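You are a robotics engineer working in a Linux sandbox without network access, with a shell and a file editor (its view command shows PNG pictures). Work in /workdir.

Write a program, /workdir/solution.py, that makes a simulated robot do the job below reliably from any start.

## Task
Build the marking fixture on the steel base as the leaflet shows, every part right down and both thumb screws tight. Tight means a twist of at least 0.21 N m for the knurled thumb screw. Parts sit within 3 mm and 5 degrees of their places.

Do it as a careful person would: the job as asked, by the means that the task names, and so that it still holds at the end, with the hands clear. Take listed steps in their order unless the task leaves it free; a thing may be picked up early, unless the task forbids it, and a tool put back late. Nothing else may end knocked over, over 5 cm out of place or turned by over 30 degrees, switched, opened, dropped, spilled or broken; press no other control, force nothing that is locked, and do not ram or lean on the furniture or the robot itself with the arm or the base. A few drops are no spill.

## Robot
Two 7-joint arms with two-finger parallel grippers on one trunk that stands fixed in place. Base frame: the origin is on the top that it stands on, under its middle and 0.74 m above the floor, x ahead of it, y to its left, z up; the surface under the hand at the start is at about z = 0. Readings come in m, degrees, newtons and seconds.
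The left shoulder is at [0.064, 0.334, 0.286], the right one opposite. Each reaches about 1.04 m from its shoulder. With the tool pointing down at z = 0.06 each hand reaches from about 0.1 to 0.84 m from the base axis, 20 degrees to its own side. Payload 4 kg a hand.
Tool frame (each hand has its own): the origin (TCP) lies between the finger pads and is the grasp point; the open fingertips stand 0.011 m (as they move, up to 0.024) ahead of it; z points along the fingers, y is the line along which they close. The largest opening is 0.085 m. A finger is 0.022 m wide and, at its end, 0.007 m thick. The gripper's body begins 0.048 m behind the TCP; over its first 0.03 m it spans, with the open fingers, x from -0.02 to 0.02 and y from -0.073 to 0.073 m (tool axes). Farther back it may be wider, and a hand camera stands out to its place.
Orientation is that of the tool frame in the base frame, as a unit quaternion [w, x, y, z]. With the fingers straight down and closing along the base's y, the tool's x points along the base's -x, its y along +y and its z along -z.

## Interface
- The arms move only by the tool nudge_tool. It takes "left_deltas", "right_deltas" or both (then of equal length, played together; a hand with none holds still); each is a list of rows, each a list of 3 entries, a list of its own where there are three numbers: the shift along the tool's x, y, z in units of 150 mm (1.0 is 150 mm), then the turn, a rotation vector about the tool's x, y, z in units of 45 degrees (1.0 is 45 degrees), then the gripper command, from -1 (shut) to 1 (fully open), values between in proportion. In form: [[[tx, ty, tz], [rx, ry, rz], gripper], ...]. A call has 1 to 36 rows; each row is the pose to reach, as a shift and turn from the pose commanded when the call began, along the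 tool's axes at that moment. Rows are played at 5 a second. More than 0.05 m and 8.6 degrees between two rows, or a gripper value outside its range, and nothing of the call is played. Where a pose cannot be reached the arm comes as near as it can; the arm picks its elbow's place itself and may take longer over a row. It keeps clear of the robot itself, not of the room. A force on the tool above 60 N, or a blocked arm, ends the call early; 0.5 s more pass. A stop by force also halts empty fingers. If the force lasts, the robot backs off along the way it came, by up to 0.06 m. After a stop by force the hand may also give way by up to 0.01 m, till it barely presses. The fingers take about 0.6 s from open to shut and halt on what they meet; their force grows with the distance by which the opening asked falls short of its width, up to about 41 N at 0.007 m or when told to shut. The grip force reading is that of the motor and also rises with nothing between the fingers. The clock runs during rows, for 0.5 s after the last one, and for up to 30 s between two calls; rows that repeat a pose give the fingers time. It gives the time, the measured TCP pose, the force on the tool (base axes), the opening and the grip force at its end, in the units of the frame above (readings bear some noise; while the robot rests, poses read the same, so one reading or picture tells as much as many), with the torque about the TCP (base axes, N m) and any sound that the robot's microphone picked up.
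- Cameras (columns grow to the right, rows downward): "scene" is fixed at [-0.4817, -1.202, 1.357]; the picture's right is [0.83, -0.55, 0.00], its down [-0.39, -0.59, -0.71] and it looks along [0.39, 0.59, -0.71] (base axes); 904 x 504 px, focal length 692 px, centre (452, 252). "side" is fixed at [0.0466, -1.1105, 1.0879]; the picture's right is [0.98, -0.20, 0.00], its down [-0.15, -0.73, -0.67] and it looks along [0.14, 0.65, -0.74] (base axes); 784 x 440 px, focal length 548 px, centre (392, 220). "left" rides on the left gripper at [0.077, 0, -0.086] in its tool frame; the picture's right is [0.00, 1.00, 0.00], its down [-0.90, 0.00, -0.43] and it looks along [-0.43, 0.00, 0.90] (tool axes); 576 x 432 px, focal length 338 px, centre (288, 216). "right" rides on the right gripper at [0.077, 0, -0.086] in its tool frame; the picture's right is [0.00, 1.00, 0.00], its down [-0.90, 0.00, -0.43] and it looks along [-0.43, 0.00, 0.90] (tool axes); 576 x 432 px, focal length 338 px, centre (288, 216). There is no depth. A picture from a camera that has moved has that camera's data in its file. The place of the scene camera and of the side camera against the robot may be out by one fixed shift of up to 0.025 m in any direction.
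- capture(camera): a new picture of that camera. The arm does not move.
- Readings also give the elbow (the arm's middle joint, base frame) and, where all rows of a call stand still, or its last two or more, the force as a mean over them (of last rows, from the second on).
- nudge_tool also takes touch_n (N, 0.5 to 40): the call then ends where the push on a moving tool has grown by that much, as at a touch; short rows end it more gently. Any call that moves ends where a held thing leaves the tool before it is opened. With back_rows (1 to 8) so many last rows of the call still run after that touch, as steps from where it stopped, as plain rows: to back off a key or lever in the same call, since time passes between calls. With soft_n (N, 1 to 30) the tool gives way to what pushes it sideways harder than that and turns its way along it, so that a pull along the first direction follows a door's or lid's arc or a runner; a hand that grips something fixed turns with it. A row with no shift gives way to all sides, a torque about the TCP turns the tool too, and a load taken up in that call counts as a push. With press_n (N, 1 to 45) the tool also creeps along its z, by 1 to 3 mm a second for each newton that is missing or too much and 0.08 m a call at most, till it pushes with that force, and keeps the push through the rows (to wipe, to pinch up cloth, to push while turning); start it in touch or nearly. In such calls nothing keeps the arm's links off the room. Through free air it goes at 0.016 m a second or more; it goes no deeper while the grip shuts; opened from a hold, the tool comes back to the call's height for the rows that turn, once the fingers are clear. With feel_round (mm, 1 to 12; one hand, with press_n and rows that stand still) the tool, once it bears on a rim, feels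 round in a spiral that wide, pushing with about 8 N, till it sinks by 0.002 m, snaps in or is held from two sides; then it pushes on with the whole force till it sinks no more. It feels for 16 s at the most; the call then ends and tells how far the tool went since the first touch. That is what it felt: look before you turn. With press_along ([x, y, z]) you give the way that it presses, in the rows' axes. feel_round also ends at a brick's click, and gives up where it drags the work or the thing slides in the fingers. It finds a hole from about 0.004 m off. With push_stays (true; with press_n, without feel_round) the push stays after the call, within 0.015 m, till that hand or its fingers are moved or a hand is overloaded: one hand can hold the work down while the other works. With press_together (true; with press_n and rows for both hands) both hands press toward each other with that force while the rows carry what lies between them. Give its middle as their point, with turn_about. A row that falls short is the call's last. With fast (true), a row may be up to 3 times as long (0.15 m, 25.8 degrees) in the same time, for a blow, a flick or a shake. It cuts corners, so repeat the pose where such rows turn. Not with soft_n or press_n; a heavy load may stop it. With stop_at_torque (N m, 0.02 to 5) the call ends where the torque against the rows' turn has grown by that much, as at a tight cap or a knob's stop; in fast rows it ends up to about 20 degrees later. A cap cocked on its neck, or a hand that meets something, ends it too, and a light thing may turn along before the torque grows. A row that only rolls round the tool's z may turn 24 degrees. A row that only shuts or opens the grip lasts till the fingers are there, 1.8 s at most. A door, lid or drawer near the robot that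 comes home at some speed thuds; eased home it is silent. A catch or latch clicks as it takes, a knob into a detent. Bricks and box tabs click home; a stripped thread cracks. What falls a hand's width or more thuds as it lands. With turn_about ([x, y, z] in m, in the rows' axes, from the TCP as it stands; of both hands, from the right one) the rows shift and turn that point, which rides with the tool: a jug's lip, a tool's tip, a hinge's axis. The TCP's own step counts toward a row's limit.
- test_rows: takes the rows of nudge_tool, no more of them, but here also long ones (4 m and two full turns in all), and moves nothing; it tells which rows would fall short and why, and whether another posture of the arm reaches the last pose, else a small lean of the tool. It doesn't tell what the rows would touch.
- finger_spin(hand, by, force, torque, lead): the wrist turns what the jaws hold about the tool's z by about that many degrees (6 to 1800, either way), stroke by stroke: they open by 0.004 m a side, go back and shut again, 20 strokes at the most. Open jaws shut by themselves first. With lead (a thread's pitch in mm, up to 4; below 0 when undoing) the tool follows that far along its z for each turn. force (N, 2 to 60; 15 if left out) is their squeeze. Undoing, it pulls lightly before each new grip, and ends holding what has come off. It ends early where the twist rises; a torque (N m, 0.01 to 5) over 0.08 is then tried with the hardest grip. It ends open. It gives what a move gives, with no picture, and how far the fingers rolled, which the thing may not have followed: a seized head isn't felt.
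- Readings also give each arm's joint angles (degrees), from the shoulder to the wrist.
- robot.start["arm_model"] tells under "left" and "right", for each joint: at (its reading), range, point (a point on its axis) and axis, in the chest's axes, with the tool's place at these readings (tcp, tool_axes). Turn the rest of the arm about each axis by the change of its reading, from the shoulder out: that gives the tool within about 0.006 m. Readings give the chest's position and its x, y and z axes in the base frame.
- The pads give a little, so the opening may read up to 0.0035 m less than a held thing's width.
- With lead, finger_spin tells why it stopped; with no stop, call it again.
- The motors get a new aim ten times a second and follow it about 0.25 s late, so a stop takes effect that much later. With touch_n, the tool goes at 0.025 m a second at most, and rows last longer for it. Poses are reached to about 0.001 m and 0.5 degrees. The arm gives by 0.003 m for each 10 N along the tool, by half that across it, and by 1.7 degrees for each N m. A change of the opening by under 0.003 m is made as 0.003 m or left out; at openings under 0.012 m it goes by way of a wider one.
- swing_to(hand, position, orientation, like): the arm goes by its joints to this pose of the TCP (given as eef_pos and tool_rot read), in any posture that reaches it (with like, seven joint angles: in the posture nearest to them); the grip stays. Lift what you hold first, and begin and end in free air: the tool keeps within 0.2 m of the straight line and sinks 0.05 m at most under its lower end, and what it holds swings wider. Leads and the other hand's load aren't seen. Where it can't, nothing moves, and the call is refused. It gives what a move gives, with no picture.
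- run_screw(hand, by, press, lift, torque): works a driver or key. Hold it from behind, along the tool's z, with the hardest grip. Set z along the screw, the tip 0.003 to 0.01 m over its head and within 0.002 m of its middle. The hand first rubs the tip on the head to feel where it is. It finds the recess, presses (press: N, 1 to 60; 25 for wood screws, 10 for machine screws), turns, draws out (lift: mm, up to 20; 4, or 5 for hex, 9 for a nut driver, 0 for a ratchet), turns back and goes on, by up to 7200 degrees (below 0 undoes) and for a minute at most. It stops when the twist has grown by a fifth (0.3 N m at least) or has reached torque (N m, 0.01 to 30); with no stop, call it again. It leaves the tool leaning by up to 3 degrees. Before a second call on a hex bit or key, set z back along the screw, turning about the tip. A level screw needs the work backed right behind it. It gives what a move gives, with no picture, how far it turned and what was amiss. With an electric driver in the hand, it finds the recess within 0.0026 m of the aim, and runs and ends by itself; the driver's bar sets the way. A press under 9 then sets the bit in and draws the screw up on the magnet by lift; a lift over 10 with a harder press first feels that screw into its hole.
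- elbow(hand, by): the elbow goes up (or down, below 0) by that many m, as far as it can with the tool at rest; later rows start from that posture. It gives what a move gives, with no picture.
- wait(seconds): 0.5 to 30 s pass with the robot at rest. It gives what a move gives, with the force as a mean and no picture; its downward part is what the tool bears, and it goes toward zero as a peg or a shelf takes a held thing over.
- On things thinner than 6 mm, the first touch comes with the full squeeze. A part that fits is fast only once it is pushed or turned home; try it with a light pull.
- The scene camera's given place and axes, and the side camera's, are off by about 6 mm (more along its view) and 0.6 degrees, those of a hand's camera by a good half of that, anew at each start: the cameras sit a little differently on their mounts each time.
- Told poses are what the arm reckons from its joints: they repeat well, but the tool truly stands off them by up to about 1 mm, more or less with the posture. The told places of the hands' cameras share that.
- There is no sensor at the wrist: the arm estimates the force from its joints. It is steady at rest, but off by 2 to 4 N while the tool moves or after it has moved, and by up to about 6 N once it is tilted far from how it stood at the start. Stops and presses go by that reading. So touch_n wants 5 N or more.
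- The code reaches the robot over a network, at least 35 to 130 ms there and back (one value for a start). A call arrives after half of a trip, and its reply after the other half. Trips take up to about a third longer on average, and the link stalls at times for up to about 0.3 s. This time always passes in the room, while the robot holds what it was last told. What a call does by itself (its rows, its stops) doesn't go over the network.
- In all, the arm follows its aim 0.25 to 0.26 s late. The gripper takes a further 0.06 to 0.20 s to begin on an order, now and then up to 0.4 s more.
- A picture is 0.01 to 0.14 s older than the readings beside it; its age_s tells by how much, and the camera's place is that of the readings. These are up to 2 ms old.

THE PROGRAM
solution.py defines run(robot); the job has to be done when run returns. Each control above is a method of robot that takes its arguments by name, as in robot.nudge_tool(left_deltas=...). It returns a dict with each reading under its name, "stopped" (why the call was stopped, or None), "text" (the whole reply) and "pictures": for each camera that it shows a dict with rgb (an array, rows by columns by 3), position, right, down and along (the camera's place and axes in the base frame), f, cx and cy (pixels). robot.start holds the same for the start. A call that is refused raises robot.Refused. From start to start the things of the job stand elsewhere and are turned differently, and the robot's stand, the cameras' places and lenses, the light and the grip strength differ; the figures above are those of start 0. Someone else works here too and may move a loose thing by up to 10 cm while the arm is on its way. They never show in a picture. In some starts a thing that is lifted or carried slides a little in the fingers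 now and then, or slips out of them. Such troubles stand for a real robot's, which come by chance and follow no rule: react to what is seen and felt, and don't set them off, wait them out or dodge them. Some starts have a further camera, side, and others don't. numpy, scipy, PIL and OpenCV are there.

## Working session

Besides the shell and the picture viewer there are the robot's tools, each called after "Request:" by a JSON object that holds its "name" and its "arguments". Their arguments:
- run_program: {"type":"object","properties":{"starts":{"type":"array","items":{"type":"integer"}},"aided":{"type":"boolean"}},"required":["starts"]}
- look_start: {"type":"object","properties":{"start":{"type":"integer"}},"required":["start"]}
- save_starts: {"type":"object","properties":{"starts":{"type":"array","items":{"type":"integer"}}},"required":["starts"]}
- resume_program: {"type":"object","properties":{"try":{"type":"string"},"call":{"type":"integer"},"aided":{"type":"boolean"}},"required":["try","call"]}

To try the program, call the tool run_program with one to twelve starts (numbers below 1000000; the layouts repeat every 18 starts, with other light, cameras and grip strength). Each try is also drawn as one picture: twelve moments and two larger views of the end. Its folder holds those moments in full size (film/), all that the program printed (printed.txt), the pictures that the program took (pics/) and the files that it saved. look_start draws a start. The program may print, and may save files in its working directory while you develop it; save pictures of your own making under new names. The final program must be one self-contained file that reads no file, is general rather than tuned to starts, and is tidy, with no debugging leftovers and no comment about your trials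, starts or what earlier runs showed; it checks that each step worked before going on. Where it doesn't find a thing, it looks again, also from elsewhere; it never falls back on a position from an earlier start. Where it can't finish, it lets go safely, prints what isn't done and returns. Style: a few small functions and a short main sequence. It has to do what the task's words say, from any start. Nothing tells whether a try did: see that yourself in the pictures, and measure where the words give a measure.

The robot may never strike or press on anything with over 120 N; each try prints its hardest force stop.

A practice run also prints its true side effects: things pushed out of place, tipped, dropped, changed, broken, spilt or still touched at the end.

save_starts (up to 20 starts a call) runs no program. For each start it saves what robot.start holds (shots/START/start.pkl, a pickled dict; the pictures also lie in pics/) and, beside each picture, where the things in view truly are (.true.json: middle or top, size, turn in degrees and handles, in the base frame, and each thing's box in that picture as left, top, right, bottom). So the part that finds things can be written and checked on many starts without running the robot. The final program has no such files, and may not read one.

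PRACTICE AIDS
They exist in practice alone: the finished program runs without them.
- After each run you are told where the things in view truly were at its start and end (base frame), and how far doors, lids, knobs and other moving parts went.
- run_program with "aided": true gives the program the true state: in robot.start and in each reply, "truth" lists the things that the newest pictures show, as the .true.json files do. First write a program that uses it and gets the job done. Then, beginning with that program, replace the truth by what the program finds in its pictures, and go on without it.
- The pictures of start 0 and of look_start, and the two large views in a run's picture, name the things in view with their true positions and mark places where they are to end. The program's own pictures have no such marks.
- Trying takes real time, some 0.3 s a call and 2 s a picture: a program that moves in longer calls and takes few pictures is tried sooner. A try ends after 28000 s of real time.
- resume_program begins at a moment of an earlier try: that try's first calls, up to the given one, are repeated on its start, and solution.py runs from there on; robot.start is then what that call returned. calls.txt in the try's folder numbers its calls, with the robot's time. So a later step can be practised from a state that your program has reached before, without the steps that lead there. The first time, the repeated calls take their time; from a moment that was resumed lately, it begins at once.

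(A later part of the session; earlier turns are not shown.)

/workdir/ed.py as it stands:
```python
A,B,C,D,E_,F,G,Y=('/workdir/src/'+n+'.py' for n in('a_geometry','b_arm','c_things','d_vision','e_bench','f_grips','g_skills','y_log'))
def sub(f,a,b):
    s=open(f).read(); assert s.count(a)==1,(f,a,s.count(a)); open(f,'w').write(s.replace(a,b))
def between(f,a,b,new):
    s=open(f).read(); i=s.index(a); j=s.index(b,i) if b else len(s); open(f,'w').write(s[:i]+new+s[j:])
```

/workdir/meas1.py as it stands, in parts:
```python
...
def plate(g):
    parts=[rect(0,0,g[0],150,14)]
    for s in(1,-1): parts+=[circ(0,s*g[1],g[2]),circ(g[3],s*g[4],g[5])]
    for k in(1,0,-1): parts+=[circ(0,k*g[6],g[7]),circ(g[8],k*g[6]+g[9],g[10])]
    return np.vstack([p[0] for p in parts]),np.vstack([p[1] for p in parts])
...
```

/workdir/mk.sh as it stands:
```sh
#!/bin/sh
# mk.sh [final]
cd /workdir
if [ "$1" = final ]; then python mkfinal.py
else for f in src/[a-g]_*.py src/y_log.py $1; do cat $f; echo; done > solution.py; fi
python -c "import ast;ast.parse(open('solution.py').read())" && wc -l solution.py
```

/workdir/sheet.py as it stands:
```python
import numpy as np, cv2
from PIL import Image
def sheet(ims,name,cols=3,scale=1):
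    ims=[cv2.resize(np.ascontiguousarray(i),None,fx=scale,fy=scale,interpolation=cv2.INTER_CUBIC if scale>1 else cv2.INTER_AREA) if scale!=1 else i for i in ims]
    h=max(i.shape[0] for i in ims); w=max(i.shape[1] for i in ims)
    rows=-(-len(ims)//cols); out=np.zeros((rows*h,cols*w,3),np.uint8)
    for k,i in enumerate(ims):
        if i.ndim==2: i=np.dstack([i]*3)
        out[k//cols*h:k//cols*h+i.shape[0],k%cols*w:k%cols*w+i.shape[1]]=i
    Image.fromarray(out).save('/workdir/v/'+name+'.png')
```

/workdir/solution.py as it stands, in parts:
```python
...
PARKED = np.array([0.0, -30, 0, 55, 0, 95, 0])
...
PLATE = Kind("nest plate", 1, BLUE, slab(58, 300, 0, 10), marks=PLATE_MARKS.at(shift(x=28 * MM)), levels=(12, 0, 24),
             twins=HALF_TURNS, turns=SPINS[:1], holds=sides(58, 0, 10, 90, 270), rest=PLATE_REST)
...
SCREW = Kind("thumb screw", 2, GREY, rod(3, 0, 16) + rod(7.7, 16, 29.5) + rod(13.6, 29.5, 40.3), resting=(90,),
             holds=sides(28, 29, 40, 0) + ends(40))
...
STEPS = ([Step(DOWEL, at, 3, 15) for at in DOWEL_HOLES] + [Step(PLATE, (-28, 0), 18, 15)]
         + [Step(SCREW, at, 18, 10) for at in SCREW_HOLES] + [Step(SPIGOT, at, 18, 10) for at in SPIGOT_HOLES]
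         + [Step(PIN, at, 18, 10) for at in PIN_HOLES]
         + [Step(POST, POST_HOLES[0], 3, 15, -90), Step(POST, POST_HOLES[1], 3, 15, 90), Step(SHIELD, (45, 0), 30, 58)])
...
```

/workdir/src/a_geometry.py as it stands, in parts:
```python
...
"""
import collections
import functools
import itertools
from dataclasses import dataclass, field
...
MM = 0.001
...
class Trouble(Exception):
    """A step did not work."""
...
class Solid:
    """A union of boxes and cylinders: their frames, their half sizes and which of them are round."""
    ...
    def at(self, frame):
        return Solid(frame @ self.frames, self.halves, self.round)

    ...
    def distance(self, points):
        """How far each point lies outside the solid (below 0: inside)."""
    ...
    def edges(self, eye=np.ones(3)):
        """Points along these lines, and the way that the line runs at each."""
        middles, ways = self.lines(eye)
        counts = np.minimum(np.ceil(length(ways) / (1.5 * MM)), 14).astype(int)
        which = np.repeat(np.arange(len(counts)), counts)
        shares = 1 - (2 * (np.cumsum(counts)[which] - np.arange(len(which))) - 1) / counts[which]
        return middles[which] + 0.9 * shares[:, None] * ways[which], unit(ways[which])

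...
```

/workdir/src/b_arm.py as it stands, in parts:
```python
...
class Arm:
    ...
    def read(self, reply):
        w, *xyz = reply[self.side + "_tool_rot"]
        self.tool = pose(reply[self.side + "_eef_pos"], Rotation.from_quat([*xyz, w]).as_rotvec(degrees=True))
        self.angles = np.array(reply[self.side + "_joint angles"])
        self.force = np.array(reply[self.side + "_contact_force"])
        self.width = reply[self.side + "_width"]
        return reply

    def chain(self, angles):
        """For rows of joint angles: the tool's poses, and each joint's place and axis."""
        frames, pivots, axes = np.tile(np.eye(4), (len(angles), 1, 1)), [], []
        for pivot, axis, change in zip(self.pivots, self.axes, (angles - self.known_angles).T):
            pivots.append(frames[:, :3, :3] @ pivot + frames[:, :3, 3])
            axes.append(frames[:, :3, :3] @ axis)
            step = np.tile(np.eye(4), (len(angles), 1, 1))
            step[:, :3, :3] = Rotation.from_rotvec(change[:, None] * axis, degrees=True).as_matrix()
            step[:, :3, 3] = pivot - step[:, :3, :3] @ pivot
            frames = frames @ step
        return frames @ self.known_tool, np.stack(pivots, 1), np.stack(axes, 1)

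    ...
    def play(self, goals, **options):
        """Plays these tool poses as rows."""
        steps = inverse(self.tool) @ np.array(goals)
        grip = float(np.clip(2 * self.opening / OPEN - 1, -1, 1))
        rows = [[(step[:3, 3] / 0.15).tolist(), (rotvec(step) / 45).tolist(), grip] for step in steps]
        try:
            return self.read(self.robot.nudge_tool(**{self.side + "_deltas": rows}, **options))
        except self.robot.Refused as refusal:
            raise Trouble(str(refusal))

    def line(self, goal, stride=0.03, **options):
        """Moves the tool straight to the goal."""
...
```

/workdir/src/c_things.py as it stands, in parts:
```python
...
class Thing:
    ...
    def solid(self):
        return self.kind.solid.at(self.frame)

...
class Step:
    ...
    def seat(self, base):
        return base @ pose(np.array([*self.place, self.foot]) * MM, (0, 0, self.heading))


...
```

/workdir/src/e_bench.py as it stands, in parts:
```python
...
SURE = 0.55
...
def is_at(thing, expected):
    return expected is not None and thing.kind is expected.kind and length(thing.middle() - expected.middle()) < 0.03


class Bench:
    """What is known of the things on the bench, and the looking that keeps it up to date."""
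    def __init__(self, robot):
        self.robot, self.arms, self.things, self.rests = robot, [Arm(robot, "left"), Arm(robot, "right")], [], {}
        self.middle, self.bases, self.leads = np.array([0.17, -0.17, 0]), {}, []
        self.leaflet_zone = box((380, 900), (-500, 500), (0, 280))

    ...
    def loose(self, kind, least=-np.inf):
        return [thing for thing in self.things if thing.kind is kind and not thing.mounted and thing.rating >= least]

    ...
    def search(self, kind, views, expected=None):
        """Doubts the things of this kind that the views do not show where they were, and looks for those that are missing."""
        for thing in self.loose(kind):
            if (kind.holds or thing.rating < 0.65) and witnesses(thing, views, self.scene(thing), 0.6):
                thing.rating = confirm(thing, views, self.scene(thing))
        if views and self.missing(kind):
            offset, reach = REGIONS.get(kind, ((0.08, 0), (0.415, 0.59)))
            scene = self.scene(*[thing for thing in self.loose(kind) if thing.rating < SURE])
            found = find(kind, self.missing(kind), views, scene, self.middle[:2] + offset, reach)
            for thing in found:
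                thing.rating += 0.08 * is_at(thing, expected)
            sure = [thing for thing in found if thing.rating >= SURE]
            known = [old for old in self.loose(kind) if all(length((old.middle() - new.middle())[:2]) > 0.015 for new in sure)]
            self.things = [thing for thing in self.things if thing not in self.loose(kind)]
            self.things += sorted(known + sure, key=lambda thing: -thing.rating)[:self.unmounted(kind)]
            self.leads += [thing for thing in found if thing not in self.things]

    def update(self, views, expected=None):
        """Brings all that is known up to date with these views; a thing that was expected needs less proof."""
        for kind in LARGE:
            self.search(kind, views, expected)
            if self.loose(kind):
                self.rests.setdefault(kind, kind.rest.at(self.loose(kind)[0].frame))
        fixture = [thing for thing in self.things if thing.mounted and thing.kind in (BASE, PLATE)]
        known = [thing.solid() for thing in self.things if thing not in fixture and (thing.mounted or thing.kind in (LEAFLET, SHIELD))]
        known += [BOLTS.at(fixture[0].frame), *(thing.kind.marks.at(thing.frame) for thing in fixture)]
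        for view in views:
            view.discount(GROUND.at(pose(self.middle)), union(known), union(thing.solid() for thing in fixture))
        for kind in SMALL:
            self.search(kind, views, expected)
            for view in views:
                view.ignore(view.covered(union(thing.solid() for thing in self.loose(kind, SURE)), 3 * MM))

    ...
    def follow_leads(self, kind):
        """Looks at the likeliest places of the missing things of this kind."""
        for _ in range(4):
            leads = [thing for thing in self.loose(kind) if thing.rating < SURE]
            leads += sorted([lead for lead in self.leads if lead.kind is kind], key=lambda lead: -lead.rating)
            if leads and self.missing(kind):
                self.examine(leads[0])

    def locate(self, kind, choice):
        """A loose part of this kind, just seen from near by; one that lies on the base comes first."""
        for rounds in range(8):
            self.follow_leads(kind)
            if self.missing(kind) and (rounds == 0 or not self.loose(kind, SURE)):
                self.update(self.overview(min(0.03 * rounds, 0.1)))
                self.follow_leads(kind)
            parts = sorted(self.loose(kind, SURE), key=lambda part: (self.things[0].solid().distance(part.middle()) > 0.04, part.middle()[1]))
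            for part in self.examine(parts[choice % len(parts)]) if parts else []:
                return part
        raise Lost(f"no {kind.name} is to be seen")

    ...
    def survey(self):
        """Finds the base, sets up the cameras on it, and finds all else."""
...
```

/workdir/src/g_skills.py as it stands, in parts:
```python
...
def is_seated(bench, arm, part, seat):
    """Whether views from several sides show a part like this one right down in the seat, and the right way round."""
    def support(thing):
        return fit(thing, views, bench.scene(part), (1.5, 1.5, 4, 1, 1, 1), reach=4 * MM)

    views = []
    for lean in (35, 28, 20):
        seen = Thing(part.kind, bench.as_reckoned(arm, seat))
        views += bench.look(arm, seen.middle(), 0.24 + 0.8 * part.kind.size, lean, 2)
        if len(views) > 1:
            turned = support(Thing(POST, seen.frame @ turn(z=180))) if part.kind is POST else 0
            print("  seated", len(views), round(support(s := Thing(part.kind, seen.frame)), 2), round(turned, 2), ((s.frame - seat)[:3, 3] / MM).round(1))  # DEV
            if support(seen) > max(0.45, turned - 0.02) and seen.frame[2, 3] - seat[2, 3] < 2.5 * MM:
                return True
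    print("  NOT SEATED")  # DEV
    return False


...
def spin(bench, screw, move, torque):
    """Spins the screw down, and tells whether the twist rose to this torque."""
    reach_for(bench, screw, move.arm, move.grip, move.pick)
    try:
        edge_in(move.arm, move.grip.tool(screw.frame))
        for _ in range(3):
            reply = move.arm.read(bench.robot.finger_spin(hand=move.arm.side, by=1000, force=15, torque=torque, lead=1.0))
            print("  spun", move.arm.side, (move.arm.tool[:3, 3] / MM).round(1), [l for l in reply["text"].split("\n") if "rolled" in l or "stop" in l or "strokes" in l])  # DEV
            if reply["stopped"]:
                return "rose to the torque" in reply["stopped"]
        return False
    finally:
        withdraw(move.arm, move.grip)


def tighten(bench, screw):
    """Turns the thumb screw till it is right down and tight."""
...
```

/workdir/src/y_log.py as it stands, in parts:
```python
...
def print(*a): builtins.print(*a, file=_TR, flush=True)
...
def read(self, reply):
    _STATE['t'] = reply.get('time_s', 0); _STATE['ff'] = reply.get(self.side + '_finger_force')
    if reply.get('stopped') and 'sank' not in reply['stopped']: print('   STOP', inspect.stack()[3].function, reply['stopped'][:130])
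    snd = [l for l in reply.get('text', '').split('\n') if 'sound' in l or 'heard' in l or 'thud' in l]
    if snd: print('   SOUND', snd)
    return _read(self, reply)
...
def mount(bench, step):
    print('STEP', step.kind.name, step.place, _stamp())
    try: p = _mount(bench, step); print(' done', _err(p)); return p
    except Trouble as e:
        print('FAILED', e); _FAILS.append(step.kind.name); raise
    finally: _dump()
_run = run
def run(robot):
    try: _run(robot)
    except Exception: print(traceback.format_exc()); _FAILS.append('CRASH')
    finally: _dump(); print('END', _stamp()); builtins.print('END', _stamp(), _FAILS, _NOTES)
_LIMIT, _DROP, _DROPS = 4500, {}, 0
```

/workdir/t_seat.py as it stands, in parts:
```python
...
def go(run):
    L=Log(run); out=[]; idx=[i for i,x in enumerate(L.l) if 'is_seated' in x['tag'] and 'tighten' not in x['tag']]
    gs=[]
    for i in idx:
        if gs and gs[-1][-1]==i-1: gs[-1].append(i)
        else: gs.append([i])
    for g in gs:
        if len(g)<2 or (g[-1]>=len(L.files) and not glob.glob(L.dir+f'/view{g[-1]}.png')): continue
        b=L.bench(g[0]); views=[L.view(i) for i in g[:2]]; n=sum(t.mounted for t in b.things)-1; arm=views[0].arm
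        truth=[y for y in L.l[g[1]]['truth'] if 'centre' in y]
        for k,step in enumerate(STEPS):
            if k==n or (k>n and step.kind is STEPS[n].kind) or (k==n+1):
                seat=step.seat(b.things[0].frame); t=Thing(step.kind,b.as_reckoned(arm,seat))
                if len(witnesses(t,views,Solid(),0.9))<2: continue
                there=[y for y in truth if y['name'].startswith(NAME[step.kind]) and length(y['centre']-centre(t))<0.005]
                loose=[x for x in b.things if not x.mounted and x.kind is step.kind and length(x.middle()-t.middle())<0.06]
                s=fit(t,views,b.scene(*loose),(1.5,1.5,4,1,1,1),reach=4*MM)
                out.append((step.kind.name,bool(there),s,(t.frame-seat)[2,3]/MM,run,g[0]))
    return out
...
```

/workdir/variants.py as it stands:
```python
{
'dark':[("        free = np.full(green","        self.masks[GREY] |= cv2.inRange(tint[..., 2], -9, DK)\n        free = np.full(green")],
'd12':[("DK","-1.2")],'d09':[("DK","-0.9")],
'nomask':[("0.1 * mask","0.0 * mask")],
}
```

View /workdir/v/t.png

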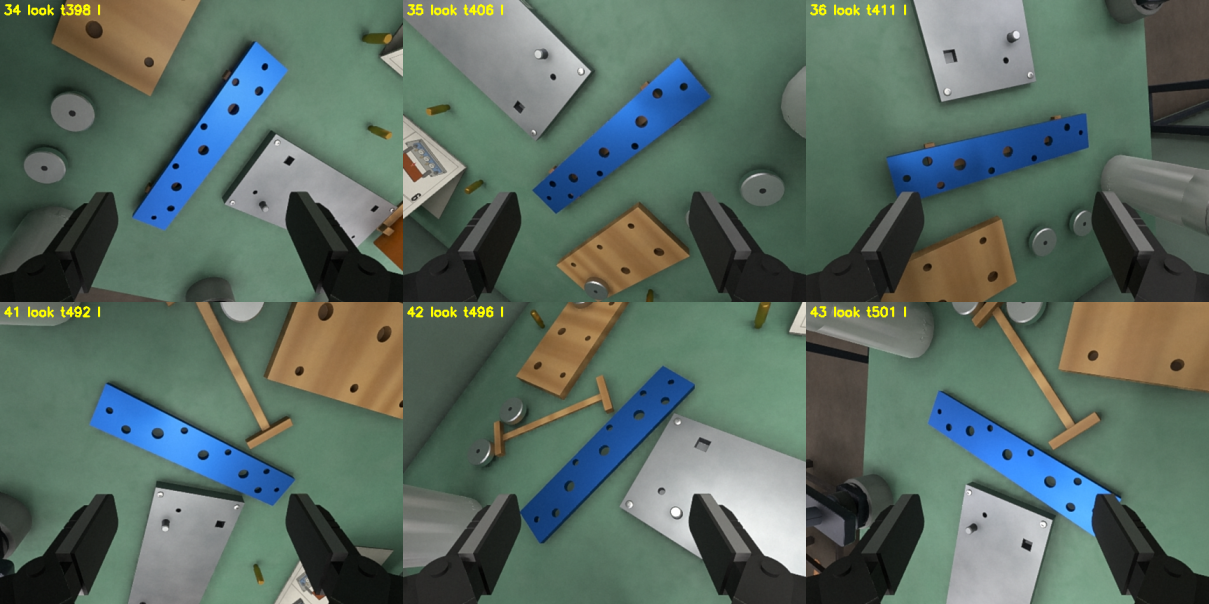

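```bash
cd /workdir && python - <<'E'
from ed import *
sub(E_,'''                self.rests.setdefault(kind, kind.rest.at(self.loose(kind)[0].frame))
''','''                self.rests.setdefault(kind, kind.rest.at(self.loose(kind)[0].frame))
        if any(self.rests[PLATE].distance(plate.solid().edges()[0]).min() < -4 * MM for plate in self.loose(PLATE, SURE)):
            self.rests[PLATE] = Solid()  # The plate has pushed its rest away.
''')
sub(E_,"self.middle, self.bases, self.leads = np.array([0.17, -0.17, 0]), {}, []","self.middle, self.bases, self.leads, self.leniency = np.array([0.17, -0.17, 0]), {}, [], 0.08")
sub(E_,"thing.rating += 0.08 * is_at(thing, expected)","thing.rating += self.leniency * is_at(thing, expected)")
sub(E_,'''        for rounds in range(8):
            self.follow_leads(kind)
''','''        for rounds in range(8):
            self.leniency = 0.08 + 0.025 * max(rounds - 1, 0)
            self.follow_leads(kind)
''')
sub(B,'''        try:
            return self.read(self.robot.nudge_tool(**{self.side + "_deltas": rows}, **options))
        except self.robot.Refused as refusal:
            raise Trouble(str(refusal))
''','''        return self.call(self.robot.nudge_tool, **{self.side + "_deltas": rows}, **options)
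''')
sub(B,'''    def chain(self, angles):''','''    def call(self, control, **arguments):
        try:
            return self.read(control(**arguments))
        except self.robot.Refused as refusal:
            raise Trouble(str(refusal))

    def chain(self, angles):''')
sub(G,"move.arm.read(bench.robot.finger_spin(hand=move.arm.side, by=1000, force=15, torque=torque, lead=1.0))","move.arm.call(bench.robot.finger_spin, hand=move.arm.side, by=1000, force=15, torque=torque, lead=1.0)")
between(G,"def run(robot):",None,'''def run(robot):
    bench, steps = Bench(robot), list(STEPS)
    try:
        bench.survey()
        while steps:
            part = mount(bench, steps[0])
            if part.kind is SCREW:
                tighten(bench, part)
            steps.pop(0)
        print("The fixture is built.")
    except Trouble as trouble:
        print(f"Stopped: {trouble}. Not done: {', '.join(step.kind.name for step in steps)}.")
    for arm in bench.arms:
        with contextlib.suppress(Trouble):
            bench.go(arm, PARKED[None])
''')
sub(A,"import collections\n","import collections\nimport contextlib\n")
sub(Y,"inspect.stack()[3].function","[f.function for f in inspect.stack()[3:5]]")
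E
cat dv.py | head -30; sed -i 's/out.append((step.kind.name,bool(there),s,(t.frame-seat)\[2,3\]\/MM,run,g\[0\]))/out.append((step.kind.name,bool(there),s,(t.frame-seat)[2,3]\/MM,run,g[0])); (not there and s>0.5) and print("EMPTY",out[-1],k,n,[(y["name"],y["centre"]) for y in truth if y["name"].startswith(NAME[step.kind])],centre(t))/' t_seat.py; OMP_NUM_THREADS=1 timeout 560 python t_seat.py 038,039
```

```text
"""offline harness"""
import pickle,time,sys
from sheet import sheet
import os
def patched(s):
    for name in os.environ.get('V','').split(','):
        for a,b in (eval(open('/workdir/variants.py').read())[name] if name else []): s=s.replace(a,b)
    return s
for f in ('a_geometry','b_arm','c_things','d_vision','e_bench','f_grips'): exec(compile(patched(open(f'/workdir/src/{f}.py').read()),f,'exec'))
np.set_printoptions(precision=4,suppress=True,linewidth=170)
class R: pass
def balls_of(arm,angles,tool,width):
    m,r,t=arm.links(angles[None]); hb=hand_balls(width)
    return np.vstack([np.c_[m[0],r],np.c_[apply(tool if tool is not None else t[0],hb[:,:3]),hb[:,3]]])
def load(L):
    d=pickle.load(open(f'/workdir/data/survey{L}.pkl','rb')); r=R(); r.start=d['start']
    arms={s:Arm(r,s) for s in('left','right')}
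    views=[]
    for v in d['views']:
        a=arms[v['side']]; o=arms['left' if v['side']=='right' else 'right']
        views.append(View(v['pic'],a,np.vstack([balls_of(a,v['angles'],v['tool'],v['width']),balls_of(o,v['other'],None,OPEN)])))
    return arms,views,d['truth']
def draw(view,things,scene=Solid(),k=2,crop=None):
    im=np.clip(view.rgb*(0.6+0.4*(view.telling[STEEL] if isinstance(view.telling,dict) else view.telling)[...,None]/255),0,255).astype('u1'); im=cv2.resize(im,None,fx=k,fy=k,interpolation=cv2.INTER_CUBIC)
    for t in things:
        p,_=(t.kind.solid+t.kind.marks).at(t.frame).edges(view.eye); p=p[view.sees(p,scene+t.solid())]
        for u in view.project(p)[0]: cv2.circle(im,((u+0.5)*k-0.5).round().astype(int).tolist(),1,(255,0,0),-1)
    if crop is not None:
        u,d=view.project(crop[0][None]); r=int(k*view.focal*crop[1]/d[0]); im=cv2.resize(cv2.getRectSubPix(im,(2*r,2*r),tuple(map(float,(u[0]+0.5)*k))),(400,400),interpolation=cv2.INTER_AREA)
    return im
EMPTY ('dowel', False, np.float64(0.7408442498619217), np.float64(-1.1878832151351368), '039_start83', 47) 1 1 [] [ 0.1985 -0.2138  0.0175]
EMPTY ('dowel', False, np.float64(0.6508413562325696), np.float64(-0.5225367980719432), '039_start88', 89) 1 1 [] [ 0.1999 -0.1143  0.0178]
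beam shield   n20 lowest [0.73 0.75 0.75 0.79] median 0.86 dz -2.0 [1.  1.6 2.4] | empty n0 []
brass pin     n64 lowest [0.55 0.63 0.66 0.67] median 0.73 dz -3.2 [0.7 0.7 0.9] | empty n71 [0.39 0.4  0.41 0.41]
dowel         n45 lowest [0.56 0.64 0.66 0.67] median 0.75 dz -1.4 [1.  1.2 1.2] | empty n4 [0.19 0.31 0.65 0.74]
grooved post  n41 lowest [0.6  0.71 0.71 0.71] median 0.82 dz -0.9 [1.2 1.7 2.6] | empty n0 []
nest plate    n22 lowest [0.79 0.81 0.82 0.85] median 0.92 dz -2.0 [-0.1 -0.1  1.1] | empty n1 [0.15]
spigot        n66 lowest [0.6  0.63 0.64 0.65] median 0.78 dz -1.6 [1.3 1.3 1.3] | empty n55 [0.21 0.23 0.24 0.25]
thumb screw   n44 lowest [0.64 0.73 0.74 0.74] median 0.85 dz -0.9 [0.5 0.7 0.7] | empty n14 [0.28 0.29 0.29 0.35]
```

```bash
cd /workdir && python - <<'E'
from ed import *
sub(G,"max(0.45, turned - 0.02) and seen.frame[2, 3] - seat[2, 3] < 2.5 * MM","max(0.48, turned - 0.02) and seen.frame[2, 3] - seat[2, 3] < 3 * MM")
E
./mk.sh
```

```text
1686 solution.py
```

Request:
{"name": "run_program", "arguments": {"starts": [89,90,91,92,93,94,95,96,97,98,99,100], "aided": true}}

```text
start 89: the program ran to its end; ended at 3949 s after 1226 calls; force stops 0; side effects: none; picture: runs/040_start89/film.png
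truly, at the start (base frame, m): blue nest plate middle [0.397, 0.297, 0.017], turned 5.0 degrees; dowel pin middle [0.218, -0.368, 0.015], turned 79.0 degrees; grooved post middle [0.413, -0.281, 0.046], turned -57.0 degrees; dowel pin middle [0.125, -0.181, 0.015], turned 51.0 degrees; grooved post middle [0.446, -0.331, 0.046], turned 123.0 degrees; round spigot middle [0.207, 0.538, 0.011], turned 134.0 degrees; brass stop pin middle [0.391, 0.203, 0.019], turned 75.0 degrees; round spigot middle [0.59, 0.485, 0.011], turned 157.0 degrees; brass stop pin middle [0.3, 0.514, 0.019], turned 12.0 degrees; round spigot middle [0.18, 0.305, 0.011], turned 38.0 degrees; brass stop pin middle [0.511, 0.448, 0.019], turned -126.0 degrees; orange beam shield middle [0.341, -0.182, 0.049], turned -90.0 degrees; knurled thumb screw middle [0.346, -0.325, 0.024], turned -57.0 degrees; knurled thumb screw middle [0.373, -0.421, 0.017], turned -43.0 degrees; fixture leaflet middle [0.603, -0.037, 0.133], turned -87.0 degrees; spigot block middle [0.377, 0.428, 0.008], turned -90.0 degrees
truly, at the end (base frame, m): blue nest plate middle [0.264, 0.045, 0.023], turned 90.0 degrees; dowel pin middle [0.25, 0.153, 0.018], turned 130.0 degrees; grooved post middle [0.413, -0.281, 0.046], turned -57.0 degrees; dowel pin middle [0.25, -0.063, 0.018], turned 169.0 degrees; grooved post middle [0.446, -0.331, 0.046], turned 123.0 degrees; round spigot middle [0.264, -0.024, 0.029], turned 16.0 degrees; brass stop pin middle [0.564, -0.436, 0.019], turned 161.0 degrees; round spigot middle [0.264, 0.046, 0.029], turned 131.0 degrees; brass stop pin middle [0.3, 0.514, 0.019], turned 12.0 degrees; round spigot middle [0.264, 0.116, 0.029], turned 139.0 degrees; brass stop pin middle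 [0.511, 0.448, 0.019], turned -126.0 degrees; orange beam shield middle [0.341, -0.182, 0.049], turned -91.0 degrees; knurled thumb screw middle [0.264, -0.09, 0.032], turned -96.0 degrees; knurled thumb screw middle [0.264, 0.18, 0.032], turned -35.0 degrees
truly, parts that move: brown mailer left lid wing turns from 90 (shut) to 0 (open) degrees: 0 at the start, 0 to 0 on the way, 0 at the end
END [t3949 v202 cpu304] ['brass pin'] ['aside dowel', 'aside screw', 'aside pin', 'aside pin', 'aside pin', 'aside pin', 'aside pin', 'aside pin']

start 90: the program ran to its end; ended at 2212 s after 664 calls; force stops 0; side effects: none; picture: runs/040_start90/film.png
truly, at the start (base frame, m): blue nest plate middle [0.277, 0.09, 0.017], turned 0.0 degrees; dowel pin middle [0.377, -0.485, 0.015], turned 65.0 degrees; grooved post middle [0.326, -0.48, 0.046], turned -97.0 degrees; dowel pin middle [0.411, -0.445, 0.015], turned 156.0 degrees; grooved post middle [0.319, -0.54, 0.046], turned 83.0 degrees; round spigot middle [0.525, 0.17, 0.011], turned 135.0 degrees; brass stop pin middle [0.233, 0.045, 0.016], turned 46.0 degrees; round spigot middle [0.025, 0.191, 0.011], turned 48.0 degrees; brass stop pin middle [0.396, 0.002, 0.019], turned -173.0 degrees; round spigot middle [0.226, 0.387, 0.011], turned 27.0 degrees; brass stop pin middle [0.057, 0.067, 0.019], turned 24.0 degrees; orange beam shield middle [0.272, -0.391, 0.049], turned -90.0 degrees; knurled thumb screw middle [0.445, -0.578, 0.014], turned -154.0 degrees; knurled thumb screw middle [0.223, -0.646, 0.014], turned 79.0 degrees; fixture leaflet middle [0.598, -0.145, 0.133], turned -90.0 degrees; screw block middle [0.243, -0.501, 0.008], turned -97.0 degrees
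truly, at the end (base frame, m): blue nest plate middle [0.164, -0.156, 0.023], turned -90.0 degrees; dowel pin middle [0.15, -0.047, 0.018], turned 12.0 degrees; grooved post middle [0.237, -0.275, 0.046], turned 90.0 degrees; dowel pin middle [0.15, -0.263, 0.018], turned -122.0 degrees; grooved post middle [0.237, -0.035, 0.046], turned -90.0 degrees; round spigot middle [0.163, -0.085, 0.029], turned 94.0 degrees; brass stop pin middle [0.183, -0.115, 0.037], turned 115.0 degrees; round spigot middle [0.164, -0.156, 0.029], turned 177.0 degrees; brass stop pin middle [0.184, -0.184, 0.037], turned 112.0 degrees; round spigot middle [0.164, -0.226, 0.029], turned 103.0 degrees; brass stop pin middle [0.185, -0.255, 0.037], turned -140.0 degrees; orange beam shield middle [0.237, -0.154, 0.073], turned 0.0 degrees; knurled thumb screw middle [0.164, -0.29, 0.032], turned 99.0 degrees; knurled thumb screw middle [0.164, -0.02, 0.032], turned 67.0 degrees
END [t2212 v126 cpu216] [] ['aside spigot', 'aside pin']

start 91: the program ran to its end; ended at 2085 s after 696 calls; force stops 0; side effects: none; picture: runs/040_start91/film.png
truly, at the start (base frame, m): blue nest plate middle [0.387, 0.286, 0.017], turned -7.0 degrees; dowel pin middle [0.371, 0.003, 0.015], turned -62.0 degrees; grooved post middle [0.457, -0.28, 0.046], turned -90.0 degrees; dowel pin middle [0.212, -0.336, 0.015], turned 106.0 degrees; grooved post middle [0.457, -0.34, 0.046], turned 90.0 degrees; round spigot middle [0.647, 0.35, 0.011], turned -96.0 degrees; brass stop pin middle [0.424, 0.116, 0.019], turned 39.0 degrees; round spigot middle [0.345, 0.566, 0.011], turned -120.0 degrees; brass stop pin middle [0.461, 0.081, 0.019], turned 128.0 degrees; round spigot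 middle [0.191, 0.41, 0.011], turned -142.0 degrees; brass stop pin middle [0.43, 0.359, 0.019], turned -79.0 degrees; orange beam shield middle [0.291, -0.186, 0.049], turned -88.0 degrees; knurled thumb screw middle [0.534, -0.357, 0.014], turned -155.0 degrees; knurled thumb screw middle [0.281, -0.439, 0.014], turned 145.0 degrees; fixture leaflet middle [0.624, -0.02, 0.133], turned -83.0 degrees; screw block middle [0.377, -0.31, 0.008], turned -90.0 degrees
truly, at the end (base frame, m): blue nest plate middle [0.264, 0.046, 0.023], turned -90.0 degrees; dowel pin middle [0.25, 0.153, 0.018], turned -146.0 degrees; grooved post middle [0.337, -0.075, 0.046], turned 90.0 degrees; dowel pin middle [0.25, -0.063, 0.018], turned 101.0 degrees; grooved post middle [0.337, 0.165, 0.046], turned -90.0 degrees; round spigot middle [0.264, 0.115, 0.029], turned 58.0 degrees; brass stop pin middle [0.284, 0.017, 0.037], turned 23.0 degrees; round spigot middle [0.265, -0.025, 0.029], turned 166.0 degrees; brass stop pin middle [0.284, 0.087, 0.037], turned 59.0 degrees; round spigot middle [0.264, 0.046, 0.029], turned -168.0 degrees; brass stop pin middle [0.285, -0.053, 0.037], turned 130.0 degrees; orange beam shield middle [0.337, 0.044, 0.073], turned 180.0 degrees; knurled thumb screw middle [0.264, -0.09, 0.032], turned -118.0 degrees; knurled thumb screw middle [0.264, 0.18, 0.032], turned -80.0 degrees
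truly, parts that move: brown mailer left lid wing turns from 90 (shut) to 0 (open) degrees: 0 at the start, 0 to 0 on the way, 0 at the end
END [t2084 v137 cpu156] [] ['aside screw', 'aside screw']

start 92: the program ran to its end; ended at 1933 s after 599 calls; force stops 0; side effects: none; picture: runs/040_start92/film.png
truly, at the start (base frame, m): blue nest plate middle [0.356, 0.194, 0.017], turned 1.0 degrees; dowel pin middle [0.157, -0.427, 0.015], turned -147.0 degrees; grooved post middle [0.447, -0.38, 0.046], turned -88.0 degrees; dowel pin middle [0.564, -0.376, 0.015], turned 50.0 degrees; grooved post middle [0.45, -0.44, 0.046], turned 92.0 degrees; round spigot middle [0.433, 0.485, 0.011], turned -94.0 degrees; brass stop pin middle [0.565, 0.336, 0.019], turned -91.0 degrees; round spigot middle [0.105, 0.179, 0.011], turned 86.0 degrees; brass stop pin middle [0.491, 0.133, 0.019], turned -96.0 degrees; round spigot middle [0.193, 0.44, 0.011], turned 61.0 degrees; brass stop pin middle [0.097, 0.081, 0.019], turned -141.0 degrees; orange beam shield middle [0.359, -0.288, 0.049], turned -79.0 degrees; knurled thumb screw middle [0.244, -0.42, 0.014], turned 66.0 degrees; knurled thumb screw middle [0.263, -0.538, 0.014], turned 107.0 degrees; fixture leaflet middle [0.62, -0.118, 0.133], turned -83.0 degrees; plate rest middle [0.356, 0.194, 0.006], turned -89.0 degrees
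truly, at the end (base frame, m): blue nest plate middle [0.264, -0.056, 0.023], turned -90.0 degrees; grooved post middle [0.337, -0.175, 0.046], turned 90.0 degrees; dowel pin middle [0.25, -0.163, 0.018], turned -146.0 degrees; grooved post middle [0.337, 0.065, 0.046], turned -90.0 degrees; round spigot middle [0.264, -0.125, 0.029], turned -172.0 degrees; brass stop pin middle [0.284, -0.155, 0.037], turned 14.0 degrees; round spigot middle [0.263, 0.014, 0.029], turned 48.0 degrees; brass stop pin middle [0.284, -0.084, 0.037], turned 100.0 degrees; round spigot middle [0.264, -0.056, 0.029], turned 160.0 degrees; brass stop pin middle [0.284, -0.015, 0.037], turned -69.0 degrees; orange beam shield middle [0.337, -0.054, 0.073], turned 0.0 degrees; knurled thumb screw middle [0.264, -0.19, 0.032], turned 173.0 degrees; knurled thumb screw middle [0.264, 0.08, 0.032], turned 19.0 degrees
END [t1933 v116 cpu156] [] ['aside screw']

start 93: the program ran to its end; ended at 2058 s after 656 calls; force stops 0; side effects: none; picture: runs/040_start93/film.png
truly, at the start (base frame, m): blue nest plate middle [0.379, 0.252, 0.017], turned 1.0 degrees; dowel pin middle [0.423, -0.116, 0.015], turned 51.0 degrees; grooved post middle [0.393, -0.375, 0.046], turned -95.0 degrees; dowel pin middle [0.417, -0.197, 0.015], turned -95.0 degrees; grooved post middle [0.388, -0.435, 0.046], turned 85.0 degrees; round spigot middle [0.183, 0.477, 0.011], turned -123.0 degrees; brass stop pin middle [0.41, 0.082, 0.019], turned -139.0 degrees; round spigot middle [0.573, 0.361, 0.011], turned 173.0 degrees; brass stop pin middle [0.12, 0.16, 0.019], turned -77.0 degrees; round spigot middle [0.309, 0.513, 0.011], turned -95.0 degrees; brass stop pin middle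 [0.092, 0.41, 0.019], turned 145.0 degrees; orange beam shield middle [0.283, -0.234, 0.049], turned -108.0 degrees; knurled thumb screw middle [0.313, -0.368, 0.024], turned -95.0 degrees; knurled thumb screw middle [0.475, -0.356, 0.014], turned 68.0 degrees; plate rest middle [0.379, 0.252, 0.006], turned -89.0 degrees; fixture leaflet middle [0.622, -0.081, 0.133], turned -93.0 degrees
truly, at the end (base frame, m): blue nest plate middle [0.264, -0.006, 0.023], turned -90.0 degrees; dowel pin middle [0.25, -0.113, 0.018], turned 56.0 degrees; grooved post middle [0.337, -0.125, 0.046], turned 90.0 degrees; dowel pin middle [0.25, 0.103, 0.018], turned 108.0 degrees; grooved post middle [0.337, 0.115, 0.046], turned -90.0 degrees; round spigot middle [0.264, -0.005, 0.029], turned -91.0 degrees; brass stop pin middle [0.284, 0.035, 0.037], turned -114.0 degrees; round spigot middle [0.265, 0.064, 0.029], turned 33.0 degrees; brass stop pin middle [0.284, -0.035, 0.037], turned -91.0 degrees; round spigot middle [0.263, -0.076, 0.029], turned -122.0 degrees; brass stop pin middle [0.283, -0.105, 0.037], turned -80.0 degrees; orange beam shield middle [0.336, -0.005, 0.073], turned 180.0 degrees; knurled thumb screw middle [0.264, 0.13, 0.032], turned -33.0 degrees; knurled thumb screw middle [0.264, -0.14, 0.032], turned -157.0 degrees
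END [t2058 v126 cpu165] [] ['aside pin', 'aside pin']

start 94: the program ran to its end; ended at 1891 s after 611 calls; force stops 0; side effects: none; picture: runs/040_start94/film.png
truly, at the start (base frame, m): blue nest plate middle [0.376, 0.185, 0.017], turned 1.0 degrees; dowel pin middle [0.554, -0.177, 0.015], turned 77.0 degrees; grooved post middle [0.461, -0.376, 0.046], turned -96.0 degrees; dowel pin middle [0.214, -0.415, 0.015], turned 57.0 degrees; grooved post middle [0.456, -0.436, 0.046], turned 84.0 degrees; round spigot middle [0.551, 0.375, 0.011], turned -74.0 degrees; brass stop pin middle [0.29, 0.46, 0.019], turned 88.0 degrees; round spigot middle [0.617, 0.236, 0.011], turned 90.0 degrees; brass stop pin middle [0.444, -0.146, 0.019], turned 46.0 degrees; round spigot middle [0.551, -0.054, 0.011], turned 32.0 degrees; brass stop pin middle [0.307, 0.406, 0.019], turned 168.0 degrees; orange beam shield middle [0.416, -0.274, 0.049], turned -84.0 degrees; knurled thumb screw middle [0.382, -0.368, 0.024], turned -96.0 degrees; knurled thumb screw middle [0.402, -0.522, 0.014], turned 3.0 degrees; shield rest middle [0.416, -0.274, 0.01], turned -84.0 degrees; screw block middle [0.379, -0.398, 0.008], turned -96.0 degrees
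truly, at the end (base frame, m): blue nest plate middle [0.264, -0.056, 0.023], turned -90.0 degrees; dowel pin middle [0.25, -0.163, 0.018], turned -56.0 degrees; grooved post middle [0.337, -0.175, 0.046], turned 90.0 degrees; dowel pin middle [0.25, 0.053, 0.018], turned 56.0 degrees; grooved post middle [0.337, 0.065, 0.046], turned -90.0 degrees; round spigot middle [0.263, -0.126, 0.029], turned 108.0 degrees; brass stop pin middle [0.283, -0.155, 0.037], turned 35.0 degrees; round spigot middle [0.264, -0.056, 0.029], turned -177.0 degrees; brass stop pin middle [0.284, -0.015, 0.037], turned 111.0 degrees; round spigot middle [0.265, 0.014, 0.029], turned -72.0 degrees; brass stop pin middle [0.284, -0.085, 0.037], turned -72.0 degrees; orange beam shield middle [0.337, -0.054, 0.073], turned -180.0 degrees; knurled thumb screw middle [0.264, -0.19, 0.032], turned 163.0 degrees; knurled thumb screw middle [0.264, 0.08, 0.032], turned -121.0 degrees
END [t1891 v121 cpu177] [] []

start 95: the program ran to its end; ended at 2051 s after 676 calls; force stops 0; side effects: none; picture: runs/040_start95/film.png
truly, at the start (base frame, m): blue nest plate middle [0.382, 0.222, 0.017], turned -1.0 degrees; dowel pin middle [0.536, -0.257, 0.015], turned 16.0 degrees; grooved post middle [0.457, -0.33, 0.046], turned -90.0 degrees; dowel pin middle [0.151, -0.286, 0.015], turned -106.0 degrees; grooved post middle [0.457, -0.39, 0.046], turned 90.0 degrees; round spigot middle [0.12, 0.225, 0.011], turned 28.0 degrees; brass stop pin middle [0.445, 0.127, 0.019], turned 104.0 degrees; round spigot middle [0.577, 0.299, 0.011], turned -90.0 degrees; brass stop pin middle [0.337, 0.287, 0.019], turned -79.0 degrees; round spigot middle [0.173, 0.359,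 0.011], turned 139.0 degrees; brass stop pin middle [0.481, 0.13, 0.019], turned 69.0 degrees; orange beam shield middle [0.362, -0.215, 0.049], turned -72.0 degrees; knurled thumb screw middle [0.598, -0.343, 0.014], turned 64.0 degrees; knurled thumb screw middle [0.338, -0.503, 0.014], turned 91.0 degrees; plate rest middle [0.382, 0.222, 0.006], turned -91.0 degrees; shield rest middle [0.362, -0.215, 0.01], turned -72.0 degrees
truly, at the end (base frame, m): blue nest plate middle [0.264, -0.005, 0.023], turned -90.0 degrees; dowel pin middle [0.25, -0.113, 0.018], turned 12.0 degrees; grooved post middle [0.337, -0.125, 0.046], turned 90.0 degrees; dowel pin middle [0.25, 0.103, 0.018], turned -80.0 degrees; grooved post middle [0.337, 0.115, 0.046], turned -90.0 degrees; round spigot middle [0.264, 0.065, 0.029], turned 12.0 degrees; brass stop pin middle [0.284, 0.036, 0.037], turned 15.0 degrees; round spigot middle [0.263, -0.005, 0.029], turned -42.0 degrees; brass stop pin middle [0.283, -0.104, 0.037], turned 19.0 degrees; round spigot middle [0.263, -0.075, 0.029], turned -166.0 degrees; brass stop pin middle [0.283, -0.034, 0.037], turned -94.0 degrees; orange beam shield middle [0.337, -0.005, 0.073], turned 0.0 degrees; knurled thumb screw middle [0.264, -0.14, 0.032], turned 107.0 degrees; knurled thumb screw middle [0.264, 0.13, 0.032], turned 56.0 degrees
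END [t2051 v132 cpu166] [] ['aside post', 'aside post']

start 96: the program ran to its end; ended at 2020 s after 630 calls; force stops 0; side effects: none; picture: runs/040_start96/film.png
truly, at the start (base frame, m): blue nest plate middle [0.291, 0.2, 0.017], turned -4.0 degrees; dowel pin middle [0.171, -0.176, 0.015], turned -167.0 degrees; grooved post middle [0.457, -0.38, 0.046], turned -90.0 degrees; dowel pin middle [0.242, -0.356, 0.015], turned -89.0 degrees; grooved post middle [0.457, -0.44, 0.046], turned 90.0 degrees; round spigot middle [0.175, 0.373, 0.011], turned 52.0 degrees; brass stop pin middle [0.534, 0.079, 0.019], turned -143.0 degrees; round spigot middle [0.517, 0.38, 0.017], turned -115.0 degrees; brass stop pin middle [0.447, 0.453, 0.019], turned 107.0 degrees; round spigot middle [0.261, 0.368, 0.011], turned -60.0 degrees; brass stop pin middle [0.449, -0.041, 0.019], turned -151.0 degrees; orange beam shield middle [0.382, -0.279, 0.049], turned -91.0 degrees; knurled thumb screw middle [0.401, -0.349, 0.018], turned 89.0 degrees; knurled thumb screw middle [0.555, -0.477, 0.014], turned 85.0 degrees; plate rest middle [0.291, 0.2, 0.006], turned -94.0 degrees; fixture leaflet middle [0.636, -0.164, 0.133], turned -87.0 degrees
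truly, at the end (base frame, m): blue nest plate middle [0.264, -0.056, 0.023], turned -90.0 degrees; dowel pin middle [0.25, -0.163, 0.018], turned -56.0 degrees; grooved post middle [0.337, -0.175, 0.046], turned 90.0 degrees; dowel pin middle [0.25, 0.053, 0.018], turned 101.0 degrees; grooved post middle [0.337, 0.065, 0.046], turned -90.0 degrees; round spigot middle [0.264, -0.055, 0.029], turned 5.0 degrees; brass stop pin middle [0.284, -0.084, 0.037], turned -121.0 degrees; round spigot middle [0.264, -0.125, 0.029], turned -47.0 degrees; brass stop pin middle [0.284, -0.155, 0.037], turned 124.0 degrees; round spigot middle [0.264, 0.014, 0.029], turned -69.0 degrees; brass stop pin middle [0.284, -0.015, 0.037], turned -91.0 degrees; orange beam shield middle [0.337, -0.056, 0.073], turned 180.0 degrees; knurled thumb screw middle [0.264, -0.19, 0.032], turned -148.0 degrees; knurled thumb screw middle [0.264, 0.08, 0.032], turned 40.0 degrees
END [t2020 v123 cpu165] [] ['aside screw']

start 97: the program ran to its end; ended at 2588 s after 823 calls; force stops 0; side effects: none; picture: runs/040_start97/film.png
truly, at the start (base frame, m): blue nest plate middle [0.405, 0.07, 0.017], turned -2.0 degrees; dowel pin middle [0.454, -0.402, 0.015], turned -147.0 degrees; grooved post middle [0.385, -0.464, 0.046], turned -85.0 degrees; dowel pin middle [0.397, -0.61, 0.015], turned -48.0 degrees; grooved post middle [0.39, -0.524, 0.046], turned 95.0 degrees; round spigot middle [0.092, 0.216, 0.011], turned 136.0 degrees; brass stop pin middle [0.106, 0.01, 0.019], turned 178.0 degrees; round spigot middle [0.462, -0.102, 0.011], turned -134.0 degrees; brass stop pin middle [0.431, 0.136, 0.019], turned -65.0 degrees; round spigot middle [0.322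, 0.35, 0.011], turned -20.0 degrees; brass stop pin middle [0.403, -0.047, 0.019], turned -115.0 degrees; orange beam shield middle [0.303, -0.384, 0.049], turned -96.0 degrees; knurled thumb screw middle [0.473, -0.538, 0.014], turned 50.0 degrees; knurled thumb screw middle [0.569, -0.521, 0.014], turned 20.0 degrees; screw block middle [0.308, -0.501, 0.008], turned -85.0 degrees; plate rest middle [0.405, 0.07, 0.006], turned -92.0 degrees
truly, at the end (base frame, m): blue nest plate middle [0.263, -0.155, 0.023], turned -90.0 degrees; dowel pin middle [0.25, -0.047, 0.018], turned -101.0 degrees; grooved post middle [0.337, -0.035, 0.046], turned -90.0 degrees; dowel pin middle [0.25, -0.263, 0.018], turned 101.0 degrees; grooved post middle [0.337, -0.275, 0.046], turned 90.0 degrees; round spigot middle [0.264, -0.155, 0.029], turned -72.0 degrees; brass stop pin middle [0.284, -0.184, 0.037], turned -59.0 degrees; round spigot middle [0.263, -0.085, 0.029], turned 173.0 degrees; brass stop pin middle [0.284, -0.254, 0.037], turned -95.0 degrees; round spigot middle [0.264, -0.225, 0.029], turned 95.0 degrees; brass stop pin middle [0.283, -0.114, 0.037], turned -175.0 degrees; orange beam shield middle [0.337, -0.154, 0.073], turned 180.0 degrees; knurled thumb screw middle [0.264, -0.02, 0.032], turned 70.0 degrees; knurled thumb screw middle [0.264, -0.29, 0.032], turned -161.0 degrees
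END [t2588 v159 cpu207] [] ['aside dowel', 'aside dowel', 'aside dowel']

start 98: the program ran to its end; ended at 2047 s after 651 calls; force stops 0; side effects: none; picture: runs/040_start98/film.png
truly, at the start (base frame, m): blue nest plate middle [0.406, 0.279, 0.017], turned -3.0 degrees; dowel pin middle [0.497, -0.38, 0.015], turned 180.0 degrees; grooved post middle [0.441, -0.276, 0.046], turned -89.0 degrees; dowel pin middle [0.435, -0.425, 0.015], turned -118.0 degrees; grooved post middle [0.442, -0.336, 0.046], turned 91.0 degrees; round spigot middle [0.323, 0.555, 0.011], turned -17.0 degrees; brass stop pin middle [0.224, 0.528, 0.019], turned -3.0 degrees; round spigot middle [0.164, 0.395, 0.011], turned -156.0 degrees; brass stop pin middle [0.287, 0.35, 0.019], turned 168.0 degrees; round spigot middle [0.575, 0.402, 0.011], turned 85.0 degrees; brass stop pin middle [0.516, 0.075, 0.019], turned 106.0 degrees; orange beam shield middle [0.369, -0.181, 0.049], turned -74.0 degrees; knurled thumb screw middle [0.213, -0.304, 0.014], turned -177.0 degrees; knurled thumb screw middle [0.378, -0.432, 0.014], turned 157.0 degrees; shield rest middle [0.369, -0.181, 0.01], turned -74.0 degrees; screw block middle [0.361, -0.307, 0.008], turned -89.0 degrees
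truly, at the end (base frame, m): blue nest plate middle [0.264, 0.045, 0.023], turned -90.0 degrees; dowel pin middle [0.25, -0.063, 0.018], turned 154.0 degrees; grooved post middle [0.337, -0.075, 0.046], turned 90.0 degrees; dowel pin middle [0.25, 0.153, 0.018], turned 95.0 degrees; grooved post middle [0.337, 0.165, 0.046], turned -90.0 degrees; round spigot middle [0.263, -0.025, 0.029], turned 24.0 degrees; brass stop pin middle [0.283, -0.054, 0.037], turned -124.0 degrees; round spigot middle [0.263, 0.115, 0.029], turned -56.0 degrees; brass stop pin middle [0.283, 0.016, 0.037], turned 137.0 degrees; round spigot middle [0.263, 0.045, 0.029], turned 9.0 degrees; brass stop pin middle [0.284, 0.086, 0.037], turned -1.0 degrees; orange beam shield middle [0.337, 0.046, 0.073], turned 180.0 degrees; knurled thumb screw middle [0.264, 0.18, 0.032], turned -131.0 degrees; knurled thumb screw middle [0.264, -0.09, 0.032], turned -89.0 degrees
END [t2047 v127 cpu182] [] ['aside screw', 'aside spigot']

start 99: the program ran to its end; ended at 2635 s after 883 calls; force stops 0; side effects: none; picture: runs/040_start99/film.png
truly, at the start (base frame, m): blue nest plate middle [0.43, 0.192, 0.017], turned 7.0 degrees; dowel pin middle [0.574, -0.35, 0.015], turned 94.0 degrees; grooved post middle [0.434, -0.417, 0.046], turned -100.0 degrees; dowel pin middle [0.467, -0.066, 0.015], turned 164.0 degrees; grooved post middle [0.424, -0.476, 0.046], turned 80.0 degrees; round spigot middle [0.176, 0.276, 0.011], turned -65.0 degrees; brass stop pin middle [0.38, 0.463, 0.019], turned -57.0 degrees; round spigot middle [0.268, 0.437, 0.011], turned -178.0 degrees; brass stop pin middle [0.52, 0.291, 0.019], turned -151.0 degrees; round spigot middle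 [0.521, 0.453, 0.011], turned -65.0 degrees; brass stop pin middle [0.649, 0.314, 0.019], turned -14.0 degrees; orange beam shield middle [0.293, -0.281, 0.049], turned -90.0 degrees; knurled thumb screw middle [0.356, -0.403, 0.024], turned -100.0 degrees; knurled thumb screw middle [0.319, -0.491, 0.018], turned -78.0 degrees; spigot block middle [0.377, 0.327, 0.008], turned -90.0 degrees; plate rest middle [0.43, 0.192, 0.006], turned -83.0 degrees
truly, at the end (base frame, m): blue nest plate middle [0.264, -0.055, 0.023], turned -90.0 degrees; dowel pin middle [0.25, 0.053, 0.018], turned -168.0 degrees; grooved post middle [0.337, -0.175, 0.046], turned 90.0 degrees; dowel pin middle [0.25, -0.163, 0.018], turned -143.0 degrees; grooved post middle [0.337, 0.065, 0.046], turned -90.0 degrees; round spigot middle [0.264, 0.014, 0.029], turned -93.0 degrees; brass stop pin middle [0.284, -0.155, 0.037], turned -11.0 degrees; round spigot middle [0.264, -0.055, 0.029], turned -101.0 degrees; brass stop pin middle [0.284, -0.015, 0.037], turned 167.0 degrees; round spigot middle [0.263, -0.125, 0.029], turned 125.0 degrees; brass stop pin middle [0.284, -0.084, 0.037], turned -94.0 degrees; orange beam shield middle [0.337, -0.054, 0.073], turned 0.0 degrees; knurled thumb screw middle [0.264, -0.19, 0.032], turned 139.0 degrees; knurled thumb screw middle [0.264, 0.08, 0.032], turned 37.0 degrees
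END [t2635 v173 cpu223] [] ['aside dowel', 'aside dowel', 'aside dowel', 'aside pin', 'aside pin', 'aside pin']

start 100: the program ran to its end; ended at 2283 s after 725 calls; force stops 0; side effects: none; picture: runs/040_start100/film.png
truly, at the start (base frame, m): blue nest plate middle [0.361, 0.195, 0.017], turned 0.0 degrees; dowel pin middle [0.273, -0.348, 0.015], turned -20.0 degrees; grooved post middle [0.377, -0.415, 0.046], turned -75.0 degrees; dowel pin middle [0.183, -0.191, 0.015], turned 7.0 degrees; grooved post middle [0.392, -0.473, 0.046], turned 105.0 degrees; round spigot middle [0.366, 0.399, 0.013], turned 163.0 degrees; brass stop pin middle [0.376, 0.11, 0.019], turned 155.0 degrees; round spigot middle [0.091, 0.227, 0.011], turned 127.0 degrees; brass stop pin middle [0.462, -0.07, 0.019], turned -73.0 degrees; round spigot middle [0.519, 0.085, 0.011], turned -19.0 degrees; brass stop pin middle [0.488, -0.035, 0.019], turned -69.0 degrees; orange beam shield middle [0.382, -0.267, 0.049], turned -79.0 degrees; knurled thumb screw middle [0.557, -0.358, 0.014], turned -101.0 degrees; knurled thumb screw middle [0.487, -0.431, 0.014], turned 131.0 degrees; shield rest middle [0.382, -0.267, 0.01], turned -79.0 degrees; fixture leaflet middle [0.683, -0.074, 0.133], turned -86.0 degrees
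truly, at the end (base frame, m): blue nest plate middle [0.264, -0.055, 0.023], turned -90.0 degrees; dowel pin middle [0.25, -0.163, 0.018], turned -82.0 degrees; grooved post middle [0.337, -0.175, 0.046], turned 90.0 degrees; dowel pin middle [0.25, 0.053, 0.018], turned 164.0 degrees; grooved post middle [0.337, 0.065, 0.046], turned -90.0 degrees; round spigot middle [0.264, -0.124, 0.029], turned 32.0 degrees; brass stop pin middle [0.284, -0.014, 0.037], turned -88.0 degrees; round spigot middle [0.264, -0.054, 0.029], turned 167.0 degrees; brass stop pin middle [0.284, -0.084, 0.037], turned -140.0 degrees; round spigot middle [0.264, 0.016, 0.029], turned 134.0 degrees; brass stop pin middle [0.283, -0.153, 0.037], turned 101.0 degrees; orange beam shield middle [0.337, -0.055, 0.073], turned 180.0 degrees; knurled thumb screw middle [0.264, -0.19, 0.032], turned 94.0 degrees; knurled thumb screw middle [0.264, 0.08, 0.032], turned 75.0 degrees
END [t2283 v144 cpu204] [] ['aside dowel', 'aside spigot', 'aside spigot']
```

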